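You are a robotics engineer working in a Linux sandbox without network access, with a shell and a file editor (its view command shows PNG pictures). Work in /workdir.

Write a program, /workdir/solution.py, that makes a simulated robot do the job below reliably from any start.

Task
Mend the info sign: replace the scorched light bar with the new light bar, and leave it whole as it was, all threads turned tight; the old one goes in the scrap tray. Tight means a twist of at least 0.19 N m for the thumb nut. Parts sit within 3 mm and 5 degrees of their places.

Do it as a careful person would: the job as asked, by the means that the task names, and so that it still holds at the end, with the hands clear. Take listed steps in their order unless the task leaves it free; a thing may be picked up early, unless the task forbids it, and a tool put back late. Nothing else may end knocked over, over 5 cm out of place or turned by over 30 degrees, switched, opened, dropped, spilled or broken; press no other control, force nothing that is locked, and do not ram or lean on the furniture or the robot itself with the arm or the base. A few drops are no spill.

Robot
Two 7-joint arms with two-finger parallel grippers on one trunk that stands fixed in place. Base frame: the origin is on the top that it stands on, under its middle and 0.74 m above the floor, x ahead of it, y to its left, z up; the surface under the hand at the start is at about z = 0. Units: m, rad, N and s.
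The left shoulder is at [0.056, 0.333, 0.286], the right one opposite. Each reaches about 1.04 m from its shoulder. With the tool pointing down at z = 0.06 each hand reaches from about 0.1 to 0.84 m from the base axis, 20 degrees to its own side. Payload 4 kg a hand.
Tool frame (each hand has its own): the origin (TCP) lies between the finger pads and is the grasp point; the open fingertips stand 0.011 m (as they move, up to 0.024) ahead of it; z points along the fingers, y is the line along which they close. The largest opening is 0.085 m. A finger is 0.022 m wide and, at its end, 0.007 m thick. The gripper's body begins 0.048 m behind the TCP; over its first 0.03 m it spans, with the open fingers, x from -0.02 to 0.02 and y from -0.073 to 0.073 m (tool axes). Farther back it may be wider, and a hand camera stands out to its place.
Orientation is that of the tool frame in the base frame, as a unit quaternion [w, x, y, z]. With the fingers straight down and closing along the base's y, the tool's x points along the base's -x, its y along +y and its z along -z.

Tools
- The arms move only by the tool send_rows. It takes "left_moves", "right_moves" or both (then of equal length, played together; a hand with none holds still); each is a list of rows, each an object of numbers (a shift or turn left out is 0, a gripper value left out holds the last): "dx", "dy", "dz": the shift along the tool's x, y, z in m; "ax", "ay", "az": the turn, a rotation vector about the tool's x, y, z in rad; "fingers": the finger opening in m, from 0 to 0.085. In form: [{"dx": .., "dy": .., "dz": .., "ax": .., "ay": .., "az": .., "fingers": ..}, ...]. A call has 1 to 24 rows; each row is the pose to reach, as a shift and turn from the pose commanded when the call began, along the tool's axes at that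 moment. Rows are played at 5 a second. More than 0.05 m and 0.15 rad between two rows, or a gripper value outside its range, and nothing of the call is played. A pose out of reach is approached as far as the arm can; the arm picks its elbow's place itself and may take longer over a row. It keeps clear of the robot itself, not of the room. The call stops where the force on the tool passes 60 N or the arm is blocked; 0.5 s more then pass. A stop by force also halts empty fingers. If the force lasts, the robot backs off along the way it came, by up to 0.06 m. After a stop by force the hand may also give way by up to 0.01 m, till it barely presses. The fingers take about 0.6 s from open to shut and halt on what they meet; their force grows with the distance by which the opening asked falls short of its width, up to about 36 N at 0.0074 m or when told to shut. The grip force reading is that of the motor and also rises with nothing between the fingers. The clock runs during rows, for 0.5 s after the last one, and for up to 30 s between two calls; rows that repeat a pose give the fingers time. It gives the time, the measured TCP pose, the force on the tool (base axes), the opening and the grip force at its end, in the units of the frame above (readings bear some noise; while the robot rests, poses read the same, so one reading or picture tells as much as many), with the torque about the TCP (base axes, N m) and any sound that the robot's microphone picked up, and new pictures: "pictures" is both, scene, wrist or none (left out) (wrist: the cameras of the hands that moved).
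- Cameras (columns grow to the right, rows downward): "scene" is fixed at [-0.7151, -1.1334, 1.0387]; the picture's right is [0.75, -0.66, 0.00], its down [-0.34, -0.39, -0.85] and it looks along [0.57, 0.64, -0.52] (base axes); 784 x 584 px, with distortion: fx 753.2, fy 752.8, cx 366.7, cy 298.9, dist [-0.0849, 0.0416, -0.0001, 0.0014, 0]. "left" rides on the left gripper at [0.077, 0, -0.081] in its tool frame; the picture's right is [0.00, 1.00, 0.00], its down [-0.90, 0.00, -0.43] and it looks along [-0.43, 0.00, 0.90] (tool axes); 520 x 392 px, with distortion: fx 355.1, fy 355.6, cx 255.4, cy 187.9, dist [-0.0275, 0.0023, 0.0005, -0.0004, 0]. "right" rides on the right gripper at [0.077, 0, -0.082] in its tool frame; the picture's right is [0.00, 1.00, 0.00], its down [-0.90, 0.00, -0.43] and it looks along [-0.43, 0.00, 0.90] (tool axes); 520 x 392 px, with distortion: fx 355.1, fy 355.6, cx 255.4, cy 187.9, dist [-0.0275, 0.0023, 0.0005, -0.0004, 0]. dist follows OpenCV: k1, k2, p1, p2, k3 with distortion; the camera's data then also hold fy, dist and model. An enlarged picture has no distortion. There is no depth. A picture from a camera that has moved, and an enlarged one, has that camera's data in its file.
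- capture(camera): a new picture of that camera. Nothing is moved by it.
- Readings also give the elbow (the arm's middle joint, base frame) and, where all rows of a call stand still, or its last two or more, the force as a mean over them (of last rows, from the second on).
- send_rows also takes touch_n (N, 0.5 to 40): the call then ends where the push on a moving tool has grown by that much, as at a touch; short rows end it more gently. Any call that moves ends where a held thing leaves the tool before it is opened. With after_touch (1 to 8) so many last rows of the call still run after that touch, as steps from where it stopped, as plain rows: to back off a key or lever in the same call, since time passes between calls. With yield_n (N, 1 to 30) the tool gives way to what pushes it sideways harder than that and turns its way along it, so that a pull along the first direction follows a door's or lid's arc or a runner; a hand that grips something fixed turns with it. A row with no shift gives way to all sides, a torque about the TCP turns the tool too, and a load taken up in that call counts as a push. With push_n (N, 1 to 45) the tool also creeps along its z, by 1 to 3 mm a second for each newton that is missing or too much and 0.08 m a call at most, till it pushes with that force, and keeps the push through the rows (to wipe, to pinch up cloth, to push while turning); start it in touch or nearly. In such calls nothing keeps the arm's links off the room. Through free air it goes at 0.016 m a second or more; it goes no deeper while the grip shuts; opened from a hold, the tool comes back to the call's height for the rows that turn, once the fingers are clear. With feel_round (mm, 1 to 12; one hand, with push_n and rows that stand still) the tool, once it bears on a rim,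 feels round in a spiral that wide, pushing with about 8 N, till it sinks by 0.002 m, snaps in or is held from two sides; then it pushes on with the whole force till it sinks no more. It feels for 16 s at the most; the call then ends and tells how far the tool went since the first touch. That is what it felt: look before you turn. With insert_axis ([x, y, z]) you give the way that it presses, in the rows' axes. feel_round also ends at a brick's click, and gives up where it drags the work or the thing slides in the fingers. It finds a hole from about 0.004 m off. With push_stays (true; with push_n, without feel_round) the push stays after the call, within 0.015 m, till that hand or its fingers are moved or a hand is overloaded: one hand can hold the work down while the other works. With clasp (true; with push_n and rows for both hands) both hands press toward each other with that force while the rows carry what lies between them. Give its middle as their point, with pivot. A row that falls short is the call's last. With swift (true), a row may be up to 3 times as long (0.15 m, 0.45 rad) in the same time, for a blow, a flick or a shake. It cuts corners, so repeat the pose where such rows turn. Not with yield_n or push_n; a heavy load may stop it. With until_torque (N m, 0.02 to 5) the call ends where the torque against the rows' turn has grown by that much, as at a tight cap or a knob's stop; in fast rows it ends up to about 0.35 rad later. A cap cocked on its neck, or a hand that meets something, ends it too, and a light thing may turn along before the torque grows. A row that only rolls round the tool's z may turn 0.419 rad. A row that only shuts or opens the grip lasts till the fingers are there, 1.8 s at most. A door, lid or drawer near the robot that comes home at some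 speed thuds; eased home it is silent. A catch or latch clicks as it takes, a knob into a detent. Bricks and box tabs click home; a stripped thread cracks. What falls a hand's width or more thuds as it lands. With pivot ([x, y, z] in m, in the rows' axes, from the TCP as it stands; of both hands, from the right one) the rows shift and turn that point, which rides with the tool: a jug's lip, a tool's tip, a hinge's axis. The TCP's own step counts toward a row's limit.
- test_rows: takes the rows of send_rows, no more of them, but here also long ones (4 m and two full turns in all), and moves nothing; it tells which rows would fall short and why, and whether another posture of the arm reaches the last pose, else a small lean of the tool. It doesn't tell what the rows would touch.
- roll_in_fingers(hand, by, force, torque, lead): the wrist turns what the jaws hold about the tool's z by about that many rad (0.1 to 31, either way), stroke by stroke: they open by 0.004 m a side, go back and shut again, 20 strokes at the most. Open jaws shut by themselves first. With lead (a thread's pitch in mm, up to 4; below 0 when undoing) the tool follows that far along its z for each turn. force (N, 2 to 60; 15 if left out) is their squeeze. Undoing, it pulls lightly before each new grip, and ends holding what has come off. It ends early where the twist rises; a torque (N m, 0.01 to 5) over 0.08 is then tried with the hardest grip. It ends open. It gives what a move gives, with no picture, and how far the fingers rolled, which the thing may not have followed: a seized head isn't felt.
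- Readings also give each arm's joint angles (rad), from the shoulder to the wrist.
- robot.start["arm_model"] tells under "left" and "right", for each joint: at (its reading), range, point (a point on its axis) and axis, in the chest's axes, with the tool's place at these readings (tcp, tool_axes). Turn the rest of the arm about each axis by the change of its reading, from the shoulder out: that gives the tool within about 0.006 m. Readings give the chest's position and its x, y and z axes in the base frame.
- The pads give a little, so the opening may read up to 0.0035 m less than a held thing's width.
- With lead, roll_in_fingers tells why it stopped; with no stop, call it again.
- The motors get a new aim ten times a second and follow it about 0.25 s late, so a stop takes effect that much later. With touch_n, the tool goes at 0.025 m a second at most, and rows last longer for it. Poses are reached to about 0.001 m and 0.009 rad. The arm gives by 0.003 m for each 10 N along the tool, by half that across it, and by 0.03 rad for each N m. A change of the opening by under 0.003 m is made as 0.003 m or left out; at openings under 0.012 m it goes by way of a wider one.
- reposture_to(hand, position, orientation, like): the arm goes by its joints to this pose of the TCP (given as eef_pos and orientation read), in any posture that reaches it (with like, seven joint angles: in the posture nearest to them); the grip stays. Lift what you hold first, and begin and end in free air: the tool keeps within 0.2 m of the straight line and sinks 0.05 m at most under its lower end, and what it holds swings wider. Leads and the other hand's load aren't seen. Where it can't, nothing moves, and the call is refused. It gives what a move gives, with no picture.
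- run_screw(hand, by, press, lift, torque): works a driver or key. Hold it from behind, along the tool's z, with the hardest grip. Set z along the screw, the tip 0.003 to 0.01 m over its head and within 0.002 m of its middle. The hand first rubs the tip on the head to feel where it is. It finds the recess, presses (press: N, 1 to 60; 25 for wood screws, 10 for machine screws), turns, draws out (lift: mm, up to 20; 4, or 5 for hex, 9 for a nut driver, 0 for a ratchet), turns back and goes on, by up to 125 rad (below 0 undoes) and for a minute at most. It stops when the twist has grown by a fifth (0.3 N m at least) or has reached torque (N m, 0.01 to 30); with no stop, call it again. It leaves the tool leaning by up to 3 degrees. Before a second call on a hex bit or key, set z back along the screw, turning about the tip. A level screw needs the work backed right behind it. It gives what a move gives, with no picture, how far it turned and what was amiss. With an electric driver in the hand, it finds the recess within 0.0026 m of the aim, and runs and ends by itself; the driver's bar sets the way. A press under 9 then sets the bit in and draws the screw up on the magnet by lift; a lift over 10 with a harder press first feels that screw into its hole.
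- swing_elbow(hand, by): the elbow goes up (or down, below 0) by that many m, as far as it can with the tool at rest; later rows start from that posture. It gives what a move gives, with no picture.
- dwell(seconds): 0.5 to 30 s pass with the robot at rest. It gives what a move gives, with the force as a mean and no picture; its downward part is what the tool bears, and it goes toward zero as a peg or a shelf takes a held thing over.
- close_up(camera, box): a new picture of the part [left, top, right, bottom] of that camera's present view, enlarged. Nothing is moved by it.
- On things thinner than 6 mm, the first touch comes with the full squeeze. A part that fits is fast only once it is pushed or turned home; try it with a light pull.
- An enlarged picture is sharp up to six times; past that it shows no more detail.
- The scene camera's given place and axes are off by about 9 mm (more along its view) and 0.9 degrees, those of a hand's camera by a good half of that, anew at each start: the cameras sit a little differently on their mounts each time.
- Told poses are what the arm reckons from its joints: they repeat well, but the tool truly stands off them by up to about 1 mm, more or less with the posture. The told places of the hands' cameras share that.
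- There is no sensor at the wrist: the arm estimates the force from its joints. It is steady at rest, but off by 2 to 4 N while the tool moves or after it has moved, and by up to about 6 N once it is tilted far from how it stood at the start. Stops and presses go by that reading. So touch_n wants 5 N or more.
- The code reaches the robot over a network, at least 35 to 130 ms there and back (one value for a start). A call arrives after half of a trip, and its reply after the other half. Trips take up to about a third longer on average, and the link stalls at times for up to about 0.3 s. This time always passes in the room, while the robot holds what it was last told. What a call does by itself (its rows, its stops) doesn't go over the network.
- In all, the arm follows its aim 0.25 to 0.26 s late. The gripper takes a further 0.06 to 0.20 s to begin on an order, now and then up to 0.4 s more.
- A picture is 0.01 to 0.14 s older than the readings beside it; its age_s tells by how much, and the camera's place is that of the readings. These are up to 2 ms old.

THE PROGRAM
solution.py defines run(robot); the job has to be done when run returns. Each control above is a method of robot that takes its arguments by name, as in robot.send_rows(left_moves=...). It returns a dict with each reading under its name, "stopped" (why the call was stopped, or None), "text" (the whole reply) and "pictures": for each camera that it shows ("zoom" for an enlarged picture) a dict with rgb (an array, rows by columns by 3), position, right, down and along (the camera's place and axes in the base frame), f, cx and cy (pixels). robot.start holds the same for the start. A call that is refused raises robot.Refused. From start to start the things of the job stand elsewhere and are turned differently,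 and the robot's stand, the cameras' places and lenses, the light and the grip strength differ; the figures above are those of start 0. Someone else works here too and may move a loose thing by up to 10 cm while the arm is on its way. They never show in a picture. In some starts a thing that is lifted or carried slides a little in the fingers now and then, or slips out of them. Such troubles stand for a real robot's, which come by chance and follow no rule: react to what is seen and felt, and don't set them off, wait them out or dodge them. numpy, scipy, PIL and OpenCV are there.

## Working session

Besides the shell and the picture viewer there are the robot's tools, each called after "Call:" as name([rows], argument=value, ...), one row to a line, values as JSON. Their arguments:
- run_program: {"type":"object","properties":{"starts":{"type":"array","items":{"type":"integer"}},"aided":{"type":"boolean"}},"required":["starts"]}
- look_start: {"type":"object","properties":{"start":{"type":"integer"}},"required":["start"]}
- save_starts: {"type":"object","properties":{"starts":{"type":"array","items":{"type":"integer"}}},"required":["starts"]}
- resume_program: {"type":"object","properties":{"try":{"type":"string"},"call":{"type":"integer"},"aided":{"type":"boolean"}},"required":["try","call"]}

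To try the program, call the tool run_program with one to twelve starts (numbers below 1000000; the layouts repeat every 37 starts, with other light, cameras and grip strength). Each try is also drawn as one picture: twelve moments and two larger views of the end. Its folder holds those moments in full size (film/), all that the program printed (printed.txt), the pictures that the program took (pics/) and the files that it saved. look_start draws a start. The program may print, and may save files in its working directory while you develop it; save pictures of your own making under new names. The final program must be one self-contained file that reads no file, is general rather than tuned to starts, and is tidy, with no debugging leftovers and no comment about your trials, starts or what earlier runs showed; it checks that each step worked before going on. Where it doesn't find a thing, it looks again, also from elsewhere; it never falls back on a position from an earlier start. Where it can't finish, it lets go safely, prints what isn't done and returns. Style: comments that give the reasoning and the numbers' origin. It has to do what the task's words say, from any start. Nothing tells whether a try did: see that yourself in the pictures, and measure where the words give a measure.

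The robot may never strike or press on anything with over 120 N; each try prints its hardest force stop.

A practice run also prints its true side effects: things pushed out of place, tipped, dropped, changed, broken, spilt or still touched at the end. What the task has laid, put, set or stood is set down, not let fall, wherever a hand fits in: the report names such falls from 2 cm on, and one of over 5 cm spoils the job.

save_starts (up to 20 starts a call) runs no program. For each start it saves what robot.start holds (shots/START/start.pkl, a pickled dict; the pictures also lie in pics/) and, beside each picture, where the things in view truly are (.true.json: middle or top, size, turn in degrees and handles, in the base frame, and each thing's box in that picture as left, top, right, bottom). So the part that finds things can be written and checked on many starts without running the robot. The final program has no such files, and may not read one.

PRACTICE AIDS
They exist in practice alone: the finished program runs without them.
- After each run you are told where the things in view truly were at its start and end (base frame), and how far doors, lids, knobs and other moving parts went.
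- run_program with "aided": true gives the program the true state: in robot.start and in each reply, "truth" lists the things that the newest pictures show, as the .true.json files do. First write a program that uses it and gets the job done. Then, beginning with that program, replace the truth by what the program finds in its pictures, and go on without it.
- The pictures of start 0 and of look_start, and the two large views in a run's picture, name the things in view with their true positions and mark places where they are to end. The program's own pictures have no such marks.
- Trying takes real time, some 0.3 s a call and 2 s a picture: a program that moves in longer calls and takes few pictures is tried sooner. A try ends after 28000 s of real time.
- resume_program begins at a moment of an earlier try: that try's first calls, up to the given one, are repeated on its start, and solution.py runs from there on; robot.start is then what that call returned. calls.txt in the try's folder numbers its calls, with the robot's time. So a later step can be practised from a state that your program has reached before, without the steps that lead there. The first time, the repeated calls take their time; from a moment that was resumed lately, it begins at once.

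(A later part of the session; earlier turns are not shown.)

```bash
cd /workdir; sed -n 1,440p src/e_job.py
```

```text
# ---------------------------------------------------------------- the job

HOVER = 0.10            # a hand looks from this far over a grasp, and again from NEAR over it
NEAR = 0.035
TRIES = 6               # at each step
SEATED = 0.002          # the task allows 3 mm; a part that rides on an edge is off by 4 mm or more
PITCH = 0.001           # of the thread
THREAD_TURNS = 6        # from where a nut's thread takes until it bears on the frame
TIGHT = 0.25            # N m: the 0.19 asked for, and the scatter of the readings on top
TUMBLED = 45 * DEG      # a part that is tilted more lies on its side or back
MEETING = (0.38, 0.0, 0.17)    # where the hands meet in a V: over the sign, and short of the leaflet
BENCH = Plan((-0.1, -0.85), (1.0, 0.85), 0.005)


class Part(Thing):
    """A thing that gets carried. `grasps` are tool poses in its frame, each with a cost for being
    less sure than the best. `entry` is how far over its seat it meets what guides it there."""

    def __init__(self, name, shape, seat, width, entry, grasps):
        super().__init__(shape, np.eye(4), name)
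        self.seat, self.width, self.entry = seat, width, entry
        self.grasps, self.costs = map(np.array, zip(*grasps))
        self.gape = width + 0.012    # leaves the fingers room between two bars or beside the wall
        self.inside = None           # its pose in the sign's frame, while it sits there


def grasp(x, y, tip_height, yaw, tilt=0.0):
    """The tool pose that puts the lowest corner of the closed fingers at a height over a point."""
    tip = pointing_down(x, y, tip_height + 0.011 * abs(np.sin(tilt)), yaw, tilt)
    return tip @ motion((0, 0, -finger_reach(0)))


def make_nut(side):
    # The fingertips stay 1.5 mm over the frame's rail. The thread takes 6 mm over the seat, and
    # the bore's mouth is 3 mm deep.
    return Part("thumb nut", NUT, level(side * STUD_X, 0, RIM_Z + EAR), 2 * NUT_RADIUS, 0.009,
                [(grasp(0, 0, RAIL_TOP - EAR + 0.0015, yaw), 0) for yaw in np.arange(8) * np.pi / 4])


def make_frame():
    # Held off a long rail's middle, so that the camera sees a corner.
    return Part("frame", FRAME, level(0, 0, RIM_Z), RAIL_WIDTH, STUD_TOP - RIM_Z,
                [(level(0, 0, 0, yaw) @ grasp(-0.045, y, 0.0025, 0), 0)
                 for yaw in (0, np.pi) for y in (-RAIL_Y, RAIL_Y)])


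def make_face():
    # Held by the raised stem of the "i"; looking past the dot, the camera sees more of it.
    return Part("face", FACE, level(0, 0, FACE_Z), 0.022, RIM_Z - FACE_Z,
                [(grasp(0, -0.015, 0.008, -np.pi / 2), 0), (grasp(0, -0.015, 0.008, np.pi / 2), 0.1)])


def make_bar(name, shape):
    # Held 2 cm off its middle, the camera sees an end. Near an arm's column or at the end of its
    # reach it has to be taken with a leaning hand, or nearer to an end.
    return Part(name, shape, level(0, 0, SLOT_Z), BAR[1], 0.008,
                [(level(0, 0, 0, yaw) @ grasp(x, 0, 0.004, 0, tilt * DEG), (tilt / 25) ** 2 + ((x + 0.02) / 0.06) ** 2)
                 for yaw in (0, np.pi) for x in (-0.05, -0.02, 0.02, 0.05)
                 for tilt in (-24, -12, 0, 10, 20, 30, 40)])


def rolled_over(height, angle):
    """The motion that rolls a part of some height backwards round its x, through its middle."""
    return motion((0, 0, height / 2), (-angle, 0, 0)) @ motion((0, 0, -height / 2))


def stand_ins(nut):
    """Ways to take a nut that has rolled over backwards round its x, best first. Each is a plain
    block that stands for the nut, and the block's pose over the spot where it is let go."""
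    quarters = round(tilt_of(nut.pose) / (np.pi / 2))
    x, y, z = np.array([nut.width, nut.width, NUT_HEIGHT])[[0, 2, 1] if quarters == 1 else [0, 1, 2]] / 2
    pose = nut.pose @ motion((0, 0, NUT_HEIGHT / 2), (quarters * np.pi / 2, 0, 0))
    # To turn it, the hand leans one way before a quarter turn and the other way after it, with the
    # fingertips 2 mm over the bench both times. Where there is no room for that, it is only moved.
    ways = [(2 * half, level(0, 0, z), [(grasp(0, 0, -0.004, yaw + end), 0) for end in (0, np.pi)])
            for half, yaw in ((x, np.pi / 2), (y, 0))]
    if abs(pose[2, 3] - z) < 0.0035:
        pose = relevel(pose, z)
        ways.insert(0, (2 * x, motion((0, 0, y), (np.pi / 2, 0, 0)), [
            (grasp(0, 0.002 - y + 0.011 * np.cos(tilt), 0.002 - z, np.sign(tilt) * np.pi / 2, tilt), 0)
            for tilt in (-30 * DEG, 60 * DEG)]))
    for width, release, grasps in ways:
        block = Part(nut.name, Shape([], [box(x, y, -z, z)]), None, width, 0.008, grasps)
        block.pose = pose
        yield block, release


def relevel(pose, height):
    return level(*pose[:2, 3], height, yaw_of(pose))


def merit(thing):
    return thing.shown * thing.support ** 4


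def mismatch(shape, pose, other):
    """The most by which a corner of a shape differs between two poses."""
    return length(apply(pose, shape.corners()) - apply(other, shape.corners())).max()


def is_scorched(pose, views):
    """Whether the bar at a pose is dark along its middle: the burn has a quarter of the ends' light."""
    middle, ends = (np.median([view.sample(GREEN, view.project(apply(pose, [[(x, 0, BAR[2]) for x in xs]])))
                               for view in views]) for xs in (np.linspace(-0.03, 0.03, 13), (-0.085, 0.085)))
    return middle < 0.5 * ends


def top_brightness(pose, views):
    """The darkest spot near the middle of a nut's top against the rest of it: 1 for the closed end,
    0.1 to 0.4 for the bore, and half way if no view faces it."""
    top = pose @ level(0, 0, NUT_HEIGHT)
    eyes = np.array([apply(inverse(top), view.pose[:3, 3]) for view in views])
    facing = eyes[:, 2] / length(eyes)
    if facing.max() < 0.3:
        return 0.7
    view = views[np.argmax(facing)]
    middle, ring = (view.sample(GREEN, view.project(apply(top, [np.c_[circle(radius), np.zeros(73)]])))
                    for radius in (0.0015, 0.008))
    return middle.min() / np.median(ring)


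class Job:
    def __init__(self, robot):
        self.room = Room()
        self.arms = left, right = [Arm(robot, name, self.room) for name in ("left", "right")]
        left.other, right.other = right, left
        self.sign, self.tray = Thing(HOUSING, np.eye(4), "sign"), Thing(TRAY, np.eye(4), "scrap tray")
        self.nuts, self.frame, self.face = [make_nut(side) for side in (1, -1)], make_frame(), make_face()
        self.old_bar, self.new_bar = make_bar("scorched bar", OLD_BAR), make_bar("new bar", NEW_BAR)
        self.good_bars = [make_bar("light bar", NEW_BAR) for _ in SLOT_YS[1:]]
        self.parts = [*self.nuts, self.frame, self.face, self.old_bar, *self.good_bars]
        for part in self.parts:
            part.inside = part.seat
        self.parts.append(self.new_bar)
        self.bench = None    # where on BENCH things may be set down
        self.lay_by = None   # the place that is kept free for the frame, with the face on it

    def things(self, but=None):
        return [thing for thing in (self.sign, self.tray, *self.parts) if thing is not but and not thing.lost]

    def use(self, arm):
        arm.other.rest()
        if not arm.load:
            arm.rise()
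            arm.grip(OPEN)

    # ---- looking

    def survey(self, height):
        """Views all round from over either half of the bench."""
        views = []
        for arm in self.arms:
            self.use(arm)
            yaws = arm.side * np.array([0.8, 2.37, 3.94, 5.5])
            tools = [pointing_down(0.40, arm.side * 0.30, height, yaw) for yaw in yaws]
            for tool in tools if arm.joints[6] > 0 else tools[::-1]:
                arm.travel(tool)
                views.append(arm.look())
        return views

    def look_at(self, point, height, yaws=np.arange(16) * np.pi / 8, arms=None, tilt=0.0):
        """A view with a point in its middle, from a height and along the handiest of some yaws."""
        tools = [aimed_at(point, height, yaw, tilt) for yaw in yaws]
        arms = arms or [arm for arm in self.arms if not arm.load]
        costs = np.array([arm.strain(tools, OPEN) + 0.1 * arm.effort(tools) for arm in arms])
        if not np.isfinite(costs).any():
            return []
        which, best = np.unravel_index(np.argmin(costs), costs.shape)
        self.use(arms[which])
        arms[which].travel(tools[best])
        return [arms[which].look()]

    def look_round(self, point, height, count, arms=None, first=0.0, tilt=0.0):
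        views = []
        for yaw in first + np.arange(count) * 2 * np.pi / count:
            views += self.look_at(point, height, yaw + np.linspace(-0.6, 0.6, 5), arms, tilt)
        return views

    def assembly(self):
        """The sign as it now looks."""
        if self.face.inside is None:
            shape = sum((CRADLES.at(level(0, y, SLOT_Z)) for y in SLOT_YS), HOUSING)
        else:
            rim = HOUSING if self.frame.inside is None else FRAME.at(self.frame.inside)
            shape = rim + FACE.at(self.face.inside)
        return Thing(shape, relevel(self.sign.pose, 0))

    def move_sign(self, pose):
        self.sign.pose = pose
        for part in self.parts:
            if part.inside is not None:
                part.pose = pose @ part.inside

    def measure(self, thing, views):
        """Brings a thing's pose up to date; it counts as lost if the views don't bear it out."""
        if not len(thing.shape.edges):
            return
        if thing is self.sign:
            found = fit(self.assembly(), views, others=self.things(thing))
        else:
            found = self.refit(thing, views, LOOSE if thing.rest is None else LYING)
        if found.support < 0.6 or found.shown < 12:
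            thing.lost = True
            raise Trouble(f"the {thing.name} isn't where it was")
        if thing is self.sign:
            self.move_sign(found.pose)
        else:
            thing.pose = found.pose

    def refit(self, thing, views, spread, start=None, reach=12):
        if start is None:
            start = thing.pose if thing.rest is None else relevel(thing.pose, thing.rest)
        starts = [start]
        if thing.shape is NEW_BAR:    # it may have caught on the wrong diodes
            starts += [start @ motion((side * np.diff(LED_XS)[0], 0, 0)) for side in (-1, 1)]
        return max((fit(Thing(thing.shape, pose), views, spread, reach, self.things(thing)) for pose in starts),
                   key=merit)

    def candidates(self, shape, views, plan):
        """Places where a shape seems to be, each refined in the one view that shows it best."""
        return [max((fit(Thing(shape, pose), [view], reach=8) for view in views), key=merit)
                for pose in search(shape, views, plan)]

    def get_bearings(self):
        """Finds everything, and calibrates both cameras on the closed sign."""
        views = self.survey(0.45)
        for arm in self.arms:
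            balance_colours(arm.camera, [view for view in views if view.camera is arm.camera])
        sign = max(self.candidates(SIGN, views, BENCH), key=merit)
        if sign.support < 0.7:
            raise Trouble("the sign wasn't found")
        leaflet = self.candidates(LEAFLET, views, Plan(BENCH.low, BENCH.high, 0.01))[0]
        if leaflet.support < 0.5:
            raise Trouble("the leaflet wasn't found")
        self.room.leaflet = leaflet
        for arm in self.arms[::-1]:
            self.calibrate(arm, sign)
        self.move_sign(sign.pose)
        for view in views:
            view.refresh()
        self.map_bench(views)
        for thing in (self.tray, self.new_bar):
            thing.lost = True
        for thing in (self.tray, self.new_bar):
            self.identify(thing, views, BENCH)
        self.lay_by = Thing(FRAME, self.choose_spot(self.frame)[2])

    def calibrate(self, arm, sign):
        centre = sign.pose[:3, 3] + RIM_Z * UP
        far = self.look_round(centre, 0.32, 3, [arm])
        near = self.look_round(centre, 0.15, 3, [arm])
        if len(far) > 1 and near:
            fit(sign, far, reach=20, calibrate=True)
            sign.pose = relevel(sign.pose, 0)
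            fit(sign, far + near, calibrate=True)
        if len(far) < 2 or not near or sign.support < 0.8:
            arm.camera.mount = np.eye(4)
            raise Trouble(f"the {arm.name} camera's views of the sign don't agree")

    def map_bench(self, views):
        """The bare wood that the sign stands on. That leaves out the floor, the next bench beyond
        its seam and, with all behind the leaflet, the back board."""
        wood = cv2.medianBlur(bare_bench(views, BENCH).astype(np.uint8), 3)
        wood[apply(inverse(self.room.leaflet.pose), BENCH.points())[..., 1] > 0.09] = 0
        _, pieces = cv2.connectedComponents(cv2.erode(wood, np.ones((3, 3))), connectivity=4)
        around = pieces[(length(BENCH.xy - self.sign.pose[:2, 3]) < 0.2) & (pieces > 0)]
        if not len(around):
            raise Trouble("no bare bench was found")
        self.bench = pieces == np.bincount(around).argmax()

    def is_possible(self, thing, guess):
        """A lost thing can't be in the bench or in something else, such as its twin, and can't float."""
        middles, corners = apply(guess.pose, guess.shape.boxes.mean(1)), apply(guess.pose, guess.shape.corners())
        others = self.things(thing)
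        borne = corners[:, 2].min() < 0.015 or any(other.gaps(corners).min() < 0.03 for other in others)
        return borne and middles[:, 2].max() > 0 and all(other.gaps(middles).min() > 0 for other in others)

    def guesses(self, thing, views, plan, heights):
        """The likeliest places of a lost thing, best first."""
        others = self.things(thing)
        shapes = [thing.shape, BARE_BAR] if thing.shape in (OLD_BAR, NEW_BAR) else [thing.shape]
        guesses = [fit(Thing(shape, pose), views, LOOSE, 6, others) for shape in shapes for height in heights
                   for pose in search(shape, views, plan, height, others, most=8)]
        best = []
        for guess in sorted(guesses, key=merit, reverse=True):
            if self.is_possible(thing, guess) and all(length((guess.pose - other.pose)[:2, 3]) > 0.01 for other in best):
                best.append(guess)
        return best[:4]

    def look_aslant(self, point, yaw):
        """Views along a yaw and against it that look down at 45 degrees, so that they show walls."""
        return self.look_round(point, point[2] + 0.1, 2, first=yaw, tilt=-20 * DEG)

    def recognise_nut(self, nut, guess, views):
        """A nut may stand or lie in any way. The dark bore tells its underside from its top."""
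        others, free = self.things(nut), LOOSE / NUT.freedom
        standing = fit(Thing(NUT, guess.pose), views, LOOSE, 20, others)
        starts = [level(0, 0, 0, yaw) @ rolled_over(NUT_HEIGHT, np.pi / 2) for yaw in np.arange(4) * np.pi / 4]
        tilted = max((fit(Thing(NUT, standing.pose @ start), views, free, others=others)
                      for start in [np.eye(4), *starts]), key=merit)
        found, spread = (tilted, free) if merit(tilted) > 1.7 * merit(standing) else (standing, LOOSE)
        if found.support > 0.7:
            views = self.look_aslant(found.pose[:3, 3], np.arctan2(*found.pose[1::-1, 2])) or views
            fit(found, views, spread, others=others)
        flipped = found.pose @ rolled_over(NUT_HEIGHT, np.pi)
        found.pose = max(found.pose, flipped, key=lambda pose: top_brightness(pose, views))
        if tilt_of(found.pose) > TUMBLED:
            found.pose = found.pose @ level(0, 0, 0, np.arctan2(found.pose[2, 0], -found.pose[2, 1]))
        return found

    def recognise_bar(self, bar, guess, views):
        """A bar that shows no diodes from above is looked at from both sides. If it shows none
        there either, it lies on its back."""
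        found = self.refit(bar, views, LOOSE, guess.pose, reach=20)
        if found.support > 0.75 and is_scorched(found.pose, views) == (bar is self.old_bar):
            return found
        found = fit(Thing(BARE_BAR, guess.pose), views, LOOSE, 20, self.things(bar))
        if found.support > 0.7 and self.is_possible(bar, found):
            views = self.look_aslant(found.pose[:3, 3], yaw_of(found.pose) + np.pi / 2)
            quarter = rolled_over(ROD, np.pi / 2)
            sides = [found.pose @ level(0, 0, 0, yaw) @ quarter for yaw in (0, np.pi)]
            best, side = max(((self.refit(bar, views, LYING, side), side) for side in sides), key=lambda pair: merit(pair[0]))
            found.pose = side if best.support > 0.38 else side @ quarter    # 0.6 with diodes, 0.2 without
        return found

    def identify(self, thing, views, plan, heights=(0.0,)):
        """Looks closely, from two sides, at the likeliest places of a lost thing until one bears
        it out. It may have come to lie aslant or on something else."""
        for guess in self.guesses(thing, views, plan, heights):
            close = self.look_round(guess.pose[:3, 3], 0.2, 2)
            if not close:
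                continue
            if thing.shape is NUT:
                found = self.recognise_nut(thing, guess, close)
            elif thing.shape in (OLD_BAR, NEW_BAR):
                found = self.recognise_bar(thing, guess, close)
            else:
                found = self.refit(thing, close, LOOSE, guess.pose, reach=20)
            if found.support > 0.7 and found.shown > 20 and self.is_possible(thing, found):
                on_bench = mismatch(thing.shape, found.pose, relevel(found.pose, 0)) < 0.003
                thing.pose, thing.rest, thing.lost = found.pose, 0.0 if on_bench else None, False
                return
        raise Trouble(f"the {thing.name} wasn't found")

    def find(self, thing):
        """Looks for a lost thing round where it last was, and then over the whole bench."""
        place = thing.pose[:3, 3] * (1, 1, 0)
        views, plan = self.look_round(place, 0.36, 3), Plan.round(place, 0.25)
        if thing is self.sign:
            self.move_sign(max(self.candidates(self.assembly().shape, views, plan), key=merit).pose)
            thing.lost = False
            return self.measure(thing, views)
        heights = (0.0,) if thing is self.tray else (0.0, RIM_Z / 2, RIM_Z)
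        try:
            self.identify(thing, views, plan, heights)
        except Trouble:
            self.identify(thing, self.survey(0.40), BENCH, heights)
        thing.inside = None
        if thing.shape is NUT:
            x, y, z = (inverse(self.sign.pose @ thing.seat) @ thing.pose)[:3, 3]
            if np.hypot(x, y) < 0.003 and z < NUT_HEIGHT:    # it is on its stud
                thing.inside = raised(thing.seat, np.clip(z, 0, PITCH * THREAD_TURNS))

    def tell_bars_apart(self):
        views = self.look_at(self.sign.pose[:3, 3], 0.22)
        seats = [level(0, y, SLOT_Z) for y in SLOT_YS]
        bars = [self.old_bar, *self.good_bars]
        for bar, seat in zip(bars, seats):
            bar.inside = seat
        self.move_sign(self.sign.pose)
        self.measure(self.sign, views)
        scorched = [is_scorched(self.sign.pose @ seat, views) for seat in seats]
        if sum(scorched) != 1:
            raise Trouble("it isn't clear which bar is scorched")
        for bar, index in zip(bars, np.argsort(scorched)[::-1]):
            bar.seat = bar.inside = seats[index]
        self.new_bar.seat = self.old_bar.seat
        self.move_sign(self.sign.pose)

    # ---- choosing

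    def spots(self, part, most=400):
        """Free places on the bench for a part, and a cost for each: nearer and roomier is better."""
        free = self.bench.astype(np.uint8)
        kept = [self.lay_by] if part in self.nuts and self.frame.inside is not None else []
        for thing in self.things(part) + kept:
            cells = (apply(thing.pose, thing.shape.corners())[:, :2] - BENCH.low) / BENCH.cell
            cv2.fillConvexPoly(free, cv2.convexHull(cells.astype(np.int32)), 0)
        room = cv2.distanceTransform(free, cv2.DIST_L2, 5) * BENCH.cell
        headroom = self.room.gaps(BENCH.points(0.1))
        half_x, half_y, _ = part.shape.corners().max(0)
        foot = np.array(list(itertools.product(np.linspace(-half_x, half_x, 11), np.linspace(-half_y, half_y, 7))))
        places = BENCH.xy[::4, ::4][room[::4, ::4] > half_y + 0.02]
        poses, costs = [], []
        for yaw in np.arange(1 if part.shape is NUT else 12) * np.pi / 6:
            covered = places[:, None] + foot @ level(0, 0, 0, yaw)[:2, :2].T
            for place, spare, above in zip(places, BENCH.at(room, covered).min(1), BENCH.at(headroom, covered).min(1)):
                if spare > 0.015 and above > 0.03:
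                    poses.append(level(*place, 0, yaw))
                    costs.append(2 * length(place - part.pose[:2, 3]) + max(1 - spare / 0.06, 0)
                                 + max(1 - above / 0.15, 0))
        # Many of the best, and a few of all the others, in case that no hand gets at the best.
        order = np.argsort(costs)[np.unique((np.linspace(0, 1, most) ** 3 * len(costs)).astype(int))[:-1]]
        return np.reshape(poses, (-1, 4, 4))[order], np.array(costs)[order]

    def strains(self, part, poses, arms):
        """How awkward each grasp of a part is at each pose: an array by arm, pose and grasp."""
        tools = np.reshape(poses, (-1, 1, 4, 4)) @ part.grasps
        return np.array([arm.strain(tools, part.gape, self.things(part), (SHORTFALL, NEAR, HOVER)).reshape(tools.shape[:2])
                         + part.costs / 2 + (0 if arm in arms else np.inf) for arm in self.arms])

    def choose(self, part, goals, costs=0.0, arms=None):
        """The cost, arm, grasp and goal of the easiest way to bring a part to one of some goals."""
        table = self.strains(part, part.pose, self.arms) + self.strains(part, goals, arms or self.arms)
        table += np.reshape(costs, (-1, 1))
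        for rows, arm in zip(table, self.arms):
            there = arm.postures(np.reshape(goals, (-1, 1, 4, 4)) @ part.grasps).reshape(*rows.shape, 7)
            rows += 0.1 * np.max(abs(there - arm.postures(part.pose @ part.grasps)), 2)
        if not np.isfinite(table).any():
            return np.inf, None, None, None
        arm, goal, hold = np.unravel_index(np.argmin(table), table.shape)
        return table.min(), self.arms[arm], part.grasps[hold], goals[goal]

    def choose_or_stage(self, part, goals, arms=None):
        """Where no good grasp suits both ends, the part is first set down where it can be taken anew."""
        cost, *choice = self.choose(part, goals, arms=arms)
        if cost > 1.5:
            spots, costs = self.spots(part, 200)
            onward = (self.strains(part, spots, self.arms)
                      + self.strains(part, goals, arms or self.arms).min(1, keepdims=True)).min((0, 2))
            staged, arm, hold, spot = self.choose(part, spots, costs / 4 + onward)
            if staged + 0.5 < cost or (np.isfinite(staged) and cost > 2 and onward.min() + 1 < cost):
                self.pick(arm, part, hold)
                self.put_down(arm, spot)
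                cost, *choice = self.choose(part, goals, arms=arms)
        if not np.isfinite(cost):
            raise Trouble(f"no hand can bring the {part.name} to its place")
        return choice
```

```bash
cd /workdir; sed -n 441,866p src/e_job.py
```

```text
    # ---- handling

    def close_in(self, arm, part, hold):
        """Looks at a part on the way down to it, and closes the fingers on it."""
        self.use(arm)
        arm.travel(raised(part.pose @ hold, HOVER))
        views = [arm.look()]
        if part.inside is not None:
            self.measure(self.sign, views)
            part.rest = part.pose[2, 3]
        self.measure(part, views)
        if not np.isfinite(arm.strain(part.pose @ hold, part.gape, lifts=(0, NEAR))[0]):
            raise Trouble(f"the {part.name} is out of the {arm.name} hand's reach")
        arm.slide(raised(part.pose @ hold, NEAR))
        self.measure(part, views + [arm.look()])
        arm.grip(part.gape)
        arm.approach(part.pose @ hold)
        arm.grip(0)
        if abs(arm.opening - part.width) > 0.003:
            part.lost = True
            raise Trouble(f"the fingers didn't close on the {part.name}")

    def lift(self, arm, part):
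        """Draws a part out of whatever guides it. If it is caught, it is put back and not forced."""
        start = arm.pose
        arm.load, arm.hold = part, inverse(start) @ part.pose
        part.inside = part.rest = None
        self.check_hold(arm, arm.look())
        arm.slide(raised(start, part.entry + 0.008), touch_n=8)
        if arm.pose[2, 3] - start[2, 3] < part.entry:
            arm.slide(start)
            arm.load, part.lost = None, True
            raise Trouble(f"the {part.name} is caught on something")

    def pick(self, arm, part, hold):
        self.close_in(arm, part, hold)
        self.lift(arm, part)

    def check_hold(self, arm, view):
        """Measures how the load lies in the fingers: it can slide and turn between the pads."""
        part = arm.load
        if not len(part.shape.edges):
            return
        axes = abs(arm.hold[:3, :3].T).round()
        spread = np.r_[axes @ (3 * MM, 1.5 * MM, 1.5 * MM), axes @ (0.5 * DEG, 1.5 * DEG, 0.5 * DEG)]
        found = self.refit(part, [view], spread, part.pose)
        if found.support < 0.75:
            slips = [motion((x, 0, z), (0, turn * DEG, 0)) for x in (-0.008, 0, 0.008) for z in (0, 0.005)
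                     for turn in ([0] if part.shape is NUT else range(-24, 25, 8))]
            found = max((self.refit(part, [view], 3 * spread, arm.pose @ slip @ arm.hold) for slip in slips), key=merit)
        if found.support < 0.5:
            raise Trouble(f"the {part.name} can't be made out in the fingers")
        part.pose, arm.hold = found.pose, inverse(arm.pose) @ found.pose

    def lower(self, arm, place, base=None):
        """Carries the load to a place, given in the frame of the sign or tray if that is its base,
        and lowers it until it touches. Returns how far over the place it then is."""
        part = arm.load
        entry = part.entry if base is self.sign else 0.0

        def goal():
            return base.pose @ place if base else place

        def tool(height):
            return raised(goal(), height) @ inverse(arm.hold)

        def look():
            view = arm.look()
            self.check_hold(arm, view)
            if base:
                edges = visible_edges(view, self.assembly() if base is self.sign else base, self.things(base))
                if len(edges[0]) > 45:    # the load may hide nearly all of it
                    self.measure(base, [view])

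        arm.travel(tool(max(CRUISE - goal()[2, 3], 0.045)))
        look()
        arm.approach(tool(entry + 0.012))
        look()
        if entry:
            # The arm ignores corrections under 1 mm unless they come with a longer step.
            for height in (0.008, 0.006, 0.004, 0.002):
                arm.slide(tool(entry + height))
        if not arm.slide(shifted(arm.pose, (0, 0, goal()[2, 3] - part.pose[2, 3] - 0.008)), 0.002, touch_n=6):
            raise Trouble(f"the {part.name} found nothing to stand on")
        return part.pose[2, 3] - goal()[2, 3]

    def let_go(self, arm, gape):
        """Opens the fingers and draws back; returns two views of what was left behind."""
        arm.load = None
        arm.grip(gape)
        arm.slide(raised(arm.pose, NEAR))
        arm.grip(OPEN)
        views = [arm.look()]
        arm.slide(raised(arm.pose, HOVER - NEAR))
        return views + [arm.look()]

    def put_down(self, arm, place, base=None):
        part = arm.load
        if self.lower(arm, place, base) > 0.005:
            self.bench &= length(BENCH.xy - part.pose[:2, 3]) > 0.05
            raise Trouble(f"something lies under the {part.name}")
        part.rest = place[2, 3]
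        self.measure(part, self.let_go(arm, part.gape))

    def park_load(self, arm):
        """Sets down what a hand holds at the handiest free place."""
        part = arm.load
        spots, costs = self.spots(part)
        if part.shape is NUT:
            spots = spots[:, None] @ [level(0, 0, 0, yaw) for yaw in np.arange(8) * np.pi / 4]
            spots, costs = spots.reshape(-1, 4, 4), costs.repeat(8)
        tools = spots @ inverse(arm.hold)
        costs = costs + arm.strain(tools, part.gape, self.things(part), (SHORTFALL, NEAR, HOVER)) + 0.1 * arm.effort(tools)
        if not np.isfinite(costs).any():
            raise Trouble(f"there is no room to set the {part.name} down")
        self.put_down(arm, spots[np.argmin(costs)])

    def choose_spot(self, part):
        """The arm, grasp and place with which to lay a part aside. The face goes on the frame."""
        spots, costs = self.spots(part)
        stacked = np.array([level(0, 0, RAIL_TOP, yaw) for yaw in (0, np.pi)])
        if part is self.frame and len(spots):
            strains = self.strains(self.face, spots[:, None] @ stacked, self.arms)
            strains += self.strains(self.face, self.face.pose, self.arms)
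            costs += np.minimum(strains.min((0, 2)).reshape(-1, 2).min(1), 3)
        elif part is self.face:
            spots, costs = np.r_[spots, relevel(self.frame.pose, 0) @ stacked], np.r_[costs, 0, 0]
        cost, *choice = self.choose(part, spots, costs)
        if not np.isfinite(cost):
            raise Trouble(f"there is no room to lay the {part.name} aside")
        return choice

    def take_out(self, part):
        if part.inside is not None or part.rest is None:
            arm, hold, spot = self.choose_spot(part)
            self.pick(arm, part, hold)
            self.put_down(arm, spot)

    def turn_nut(self, nut):
        """Brings a nut a quarter turn nearer to upright, or first to a place where that can be done."""
        nut.lost = True
        for block, release in stand_ins(nut):
            spots, costs = self.spots(block)
            cost, arm, hold, goal = self.choose(block, spots @ release, costs)
            if np.isfinite(cost):
                self.pick(arm, block, hold)
                self.lower(arm, goal)
                self.let_go(arm, block.gape)
                nut.pose = block.pose
                return
        raise Trouble("no hand gets at the nut as it lies")

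    def turn_bar(self, bar):
        """Brings a bar a quarter turn nearer to upright by passing it from hand to hand."""
        bar.lost = True
        rod = Part(bar.name, Shape([], BARE_BAR.boxes), None, ROD, bar.entry, zip(bar.grasps, bar.costs))
        rod.pose = bar.pose @ rolled_over(BAR[2], -round(tilt_of(bar.pose) / (np.pi / 2)) * np.pi / 2)
        rod.pose[2, 3] = max(rod.pose[2, 3], 0)
        meetings = [(arm, level(*MEETING, yaw) @ rolled_over(ROD, -np.pi / 4)) for arm, yaw in zip(self.arms, (np.pi, 0))]
        cost, giver, hold, meeting = min((self.choose(rod, pose[None], arms=[arm]) for arm, pose in meetings),
                                         key=lambda option: option[0])
        if not np.isfinite(cost):
            raise Trouble(f"no hand gets at the {bar.name} as it lies")
        self.pick(giver, rod, hold)
        giver.travel(meeting @ hold)
        self.park_load(self.hand_over(giver, rod))
        bar.pose = rod.pose

    def hand_over(self, giver, rod):
        """The other hand takes a rod by its far end, at right angles to the giver. Returns the arm
        that then holds it; the empty one draws back."""
        taker, turned = giver.other, rod.pose @ rolled_over(ROD, np.pi / 2)
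        end = -0.05 * np.sign(inverse(giver.hold)[0, 3])
        tools = np.array([turned @ grasp(end, 0, 0.002, yaw) for yaw in (0, np.pi)])
        tool, back = tools[np.argmin(taker.effort(tools))], motion((0, 0, -HOVER))
        taker.grip(2 * ROD)
        taker.travel(tool @ back)
        try:
            taker.approach(tool)
            taker.grip(0)
            if abs(taker.opening - ROD) < 0.003:
                giver.load, taker.load, taker.hold = None, rod, inverse(taker.pose) @ turned
        finally:
            empty = giver if taker.load else taker
            empty.grip(2 * ROD)
            empty.slide(empty.pose @ back)
            empty.rest()
        return empty.other

    def in_tray(self, part):
        corners = apply(inverse(self.tray.pose) @ part.pose, part.shape.corners())
        return np.all(abs(corners) < (0.118, 0.053, TRAY_TOP))

    def scrap(self):
        bar = self.old_bar
        if not self.in_tray(bar):
            places = np.array([level(0, 0, TRAY_FLOOR, yaw) for yaw in (0, np.pi)])
            self.measure(self.tray, self.look_at(self.tray.pose[:3, 3], 0.2))
            arm, hold, goal = self.choose_or_stage(bar, self.tray.pose @ places)
            self.pick(arm, bar, hold)
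            self.put_down(arm, inverse(self.tray.pose) @ goal, self.tray)
            self.measure(self.tray, [arm.look()])
            if not self.in_tray(bar):
                raise Trouble("the scorched bar isn't in the tray")

    def look_at_seat(self, arm, tool):
        """Measures the sign from the posture in which a part will be fitted: the arm's own error
        is then the same both times."""
        self.use(arm)
        arm.travel(raised(tool, HOVER))
        views = [arm.look()]
        self.measure(self.sign, views)
        arm.slide(raised(tool, NEAR))
        self.measure(self.sign, views + [arm.look()])

    def fit_in(self, part):
        """Puts a part in its seat, if it isn't there yet, and checks how it sits."""
        if part.inside is None:
            seats = [part.seat] + [part.seat @ level(0, 0, 0, np.pi)] * (part.shape is NEW_BAR)
            arm, hold, goal = self.choose_or_stage(part, self.sign.pose @ np.array(seats))
            seat = inverse(self.sign.pose) @ goal
            self.look_at_seat(arm, goal @ hold)
            self.pick(arm, part, hold)
            if self.lower(arm, seat, self.sign) > 0.0015:
                arm.send([{}] * 3, push_n=8, feel_round=2)
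            if part.pose[2, 3] - (self.sign.pose @ seat)[2, 3] > SEATED:
                raise Trouble(f"the {part.name} didn't go into its seat")
            views = self.let_go(arm, part.gape)
        else:
            seat, part.rest, views = part.inside, None, self.look_round(part.pose[:3, 3], 0.15, 2)
        part.inside = None
        self.measure(self.sign, views)
        self.measure(part, views)
        inside = inverse(self.sign.pose) @ part.pose
        if mismatch(part.shape, inside, seat) > SEATED:
            raise Trouble(f"the {part.name} doesn't sit in its seat")
        part.inside = relevel(inside, seat[2, 3])

    # ---- the nuts

    def plan_strokes(self, nut):
        """The arm that turns a nut best, and the yaws between which its hand can roll over it."""
        options = []
        for arm in self.arms:
            x, y, z = apply(self.sign.pose @ nut.seat, nut.grasps[0][:3, 3])
            yaws = arm.bearing(np.array([x, y])) + np.sort(arm.side * np.arange(0.5, 5.8, 0.1))
            strain = arm.strain([pointing_down(x, y, z, yaw) for yaw in yaws], nut.gape, lifts=(0, HOVER))
            options += [(strain[first:first + steps + 1].max() + 40 / steps + 0.002 * abs(2 * first + steps - len(yaws)),
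                         arm, yaws[first], yaws[first + steps])
                        for steps in (40, 32, 24, 16, 10) for first in range(len(yaws) - steps)]
        cost, arm, low, high = min(options, key=lambda option: option[0])
        if not np.isfinite(cost):
            raise Trouble("no hand has room to turn the nut")
        return arm, low, high

    def hold_at(self, nut, yaw):
        return inverse(nut.pose) @ relevel(nut.pose, nut.pose[2, 3]) @ level(0, 0, 0, yaw - yaw_of(nut.pose)) @ nut.grasps[0]

    def regrip(self, arm, nut, back):
        """Lets go of the nut, rolls back, and takes it again."""
        rows = roll(0, back)
        arm.send([{"fingers": nut.gape}] + rows + [rows[-1], {**rows[-1], "fingers": 0.0}])
        if abs(arm.opening - nut.width) > 0.003:
            nut.inside, nut.lost = None, True
            raise Trouble("the nut is no longer on its stud")

    def is_loose(self, arm):
        """A pull of 2.5 mm takes about 8 N from the arm's give if the thread still holds."""
        before = arm.force[2]
        arm.send([{"dz": -0.0025}] * 2)
        if before - arm.force[2] < 3.5:
            return True
        arm.send([{"dz": 0.0025}])
        return False

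    def unscrew(self, nut):
        if nut.inside is None:
            return self.take_out(nut)
        arm, low, high = self.plan_strokes(nut)
        sweep = high - low
        left = PITCH * THREAD_TURNS - (nut.inside - nut.seat)[2, 3]    # the way to the thread's end
        self.close_in(arm, nut, self.hold_at(nut, low))
        while left > -4 * PITCH:
            rise = PITCH * sweep / (2 * np.pi)
            arm.send(roll(0, -sweep, -np.clip(left, 0, rise)))
            left -= rise
            nut.inside = raised(nut.seat, PITCH * THREAD_TURNS - max(left, 0))
            hold = inverse(arm.pose) @ self.sign.pose @ nut.inside
            if left < 0 and self.is_loose(arm):
                nut.pose = arm.pose @ hold
                self.lift(arm, nut)
                return self.park_load(arm)
            self.regrip(arm, nut, sweep)
        nut.lost = True
        raise Trouble("the nut doesn't come off")

    def start_thread(self, arm, nut, low, high):
        seats = self.sign.pose @ nut.seat @ np.array([level(0, 0, 0, yaw) for yaw in np.arange(8) * np.pi / 4])
        _, hold, _ = self.choose_or_stage(nut, seats, [arm])
        self.pick(arm, nut, hold)
        yaw = high - yaw_of(hold @ inverse(nut.grasps[0])) - yaw_of(self.sign.pose)
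        if self.lower(arm, nut.seat @ level(0, 0, 0, yaw), self.sign) > nut.entry - 0.0015:
            arm.send([{}] * 3, push_n=5, feel_round=3)
        if nut.pose[2, 3] - (self.sign.pose @ nut.seat)[2, 3] > nut.entry - 0.001:
            raise Trouble("the nut didn't find its stud")
        arm.send(roll(0, high - low), push_n=6)
        arm.load, nut.inside = None, raised(nut.seat, PITCH * THREAD_TURNS)

    def twist_borne(self, arm, nut, back):
        """Rolls back, takes the nut, and turns it on until the fingers slip. The torque reading is
        offset by the joints' friction, so it is compared with one taken after a roll the same way."""
        arm.send([{"fingers": nut.gape}] + roll(0, -back) + roll(-back, 0.2 - back))
        arm.grip(0)
        before = arm.torque[2]
        arm.send([{"az": 0.1}, {"az": 0.2}, {"az": 0.3}])
        return arm.torque[2] - before

    def screw_on(self, nut):
        if nut.inside is not None:    # left there by a try that failed
            self.unscrew(nut)
        arm, low, high = self.plan_strokes(nut)
        sweep = turned = high - low

        def rolled():
            return wrap(high - sweep / 2 - yaw_of(arm.pose @ inverse(nut.grasps[0]))) + sweep / 2

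        self.start_thread(arm, nut, low, high)
        nut.lost = True    # until it is seen to bear on the frame
        arm.grip(nut.gape)
        arm.slide(self.sign.pose @ raised(nut.seat, PITCH * (THREAD_TURNS - sweep / (2 * np.pi)))
                  @ level(0, 0, 0, low - yaw_of(self.sign.pose)) @ nut.grasps[0])
        while turned < 2 * np.pi * (THREAD_TURNS + 3):
            self.regrip(arm, nut, -rolled())
            room = max(arm.pose[2, 3] - (self.sign.pose @ nut.seat @ nut.grasps[0])[2, 3], 0)
            stopped = arm.send(roll(0, sweep, min(PITCH * sweep / (2 * np.pi), room)), until_torque=0.4)
            turned += rolled()
            if stopped or turned > 2 * np.pi * (THREAD_TURNS + 0.5):
                if np.mean([self.twist_borne(arm, nut, rolled()) for _ in range(3)]) > TIGHT:
                    break
        else:
            raise Trouble("the nut doesn't get tight")
        nut.inside = nut.seat
        views = self.let_go(arm, nut.gape)
        self.measure(self.sign, views)
        found = self.refit(nut, views, LYING * (1, 1, 5, 1, 1, 1), nut.pose)
        if found.support < 0.6 or length(found.pose[:3, 3] - nut.pose[:3, 3]) > SEATED:
            raise Trouble("the nut doesn't bear on the frame")
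        nut.lost = False

    # ---- the whole

    def free_hands(self):
        for arm in self.arms:
            if arm.load:
                self.park_load(arm)
            elif arm.opening < OPEN - 0.005:
                arm.grip(min(arm.opening + 0.008, OPEN))
                arm.rise()
                arm.grip(OPEN)

    def recover(self, part):
        """Finds a part if it is lost, and sets it upright. In the tray it may lie as it fell."""
        for _ in range(TRIES):
            if part.lost:
                self.find(part)
            if tilt_of(part.pose) < TUMBLED or (part is self.old_bar and self.in_tray(part)):
                return
            (self.turn_nut if part.shape is NUT else self.turn_bar)(part)
        raise Trouble(f"the {part.name} can't be set upright")

    def take_stock(self):
        for thing in (self.sign, self.tray):
            if thing.lost:
                self.find(thing)
        self.free_hands()
        for part in self.parts:
            self.recover(part)

    def carry_out(self, step):
        for _ in range(TRIES):
            try:
                if step != self.get_bearings:
                    self.take_stock()
                step()
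                return True
            except Trouble as trouble:
                print(f"Trying again: {trouble}.")
        return False

    def withdraw(self):
        for arm in self.arms:
            arm.rest()

    def give_up(self):
        for step in (self.free_hands, self.withdraw):
            try:
                step()
            except Trouble as trouble:
                print(f"While giving up: {trouble}.")

    def steps(self):
        do = functools.partial
        return [("find the things", self.get_bearings),
                *[("take off a thumb nut", do(self.unscrew, nut)) for nut in self.nuts],
                ("take off the frame", do(self.take_out, self.frame)),
                ("take out the face", do(self.take_out, self.face)),
                ("find the scorched bar", self.tell_bars_apart),
                ("put the scorched bar in the tray", self.scrap),
                ("fit the new bar", do(self.fit_in, self.new_bar)),
                *[("check a good bar", do(self.fit_in, bar)) for bar in self.good_bars],
                ("fit the face", do(self.fit_in, self.face)),
                ("fit the frame", do(self.fit_in, self.frame)),
                *[("screw a thumb nut tight", do(self.screw_on, nut)) for nut in self.nuts],
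                ("clear the hands", self.withdraw)]


def run(robot):
    job = Job(robot)
    steps = job.steps()
    for index, (_, step) in enumerate(steps):
        if not job.carry_out(step):
            job.give_up()
            print("Not done: " + "; ".join(name for name, _ in steps[index:]) + ".")
            return
    print("The sign is mended.")
```

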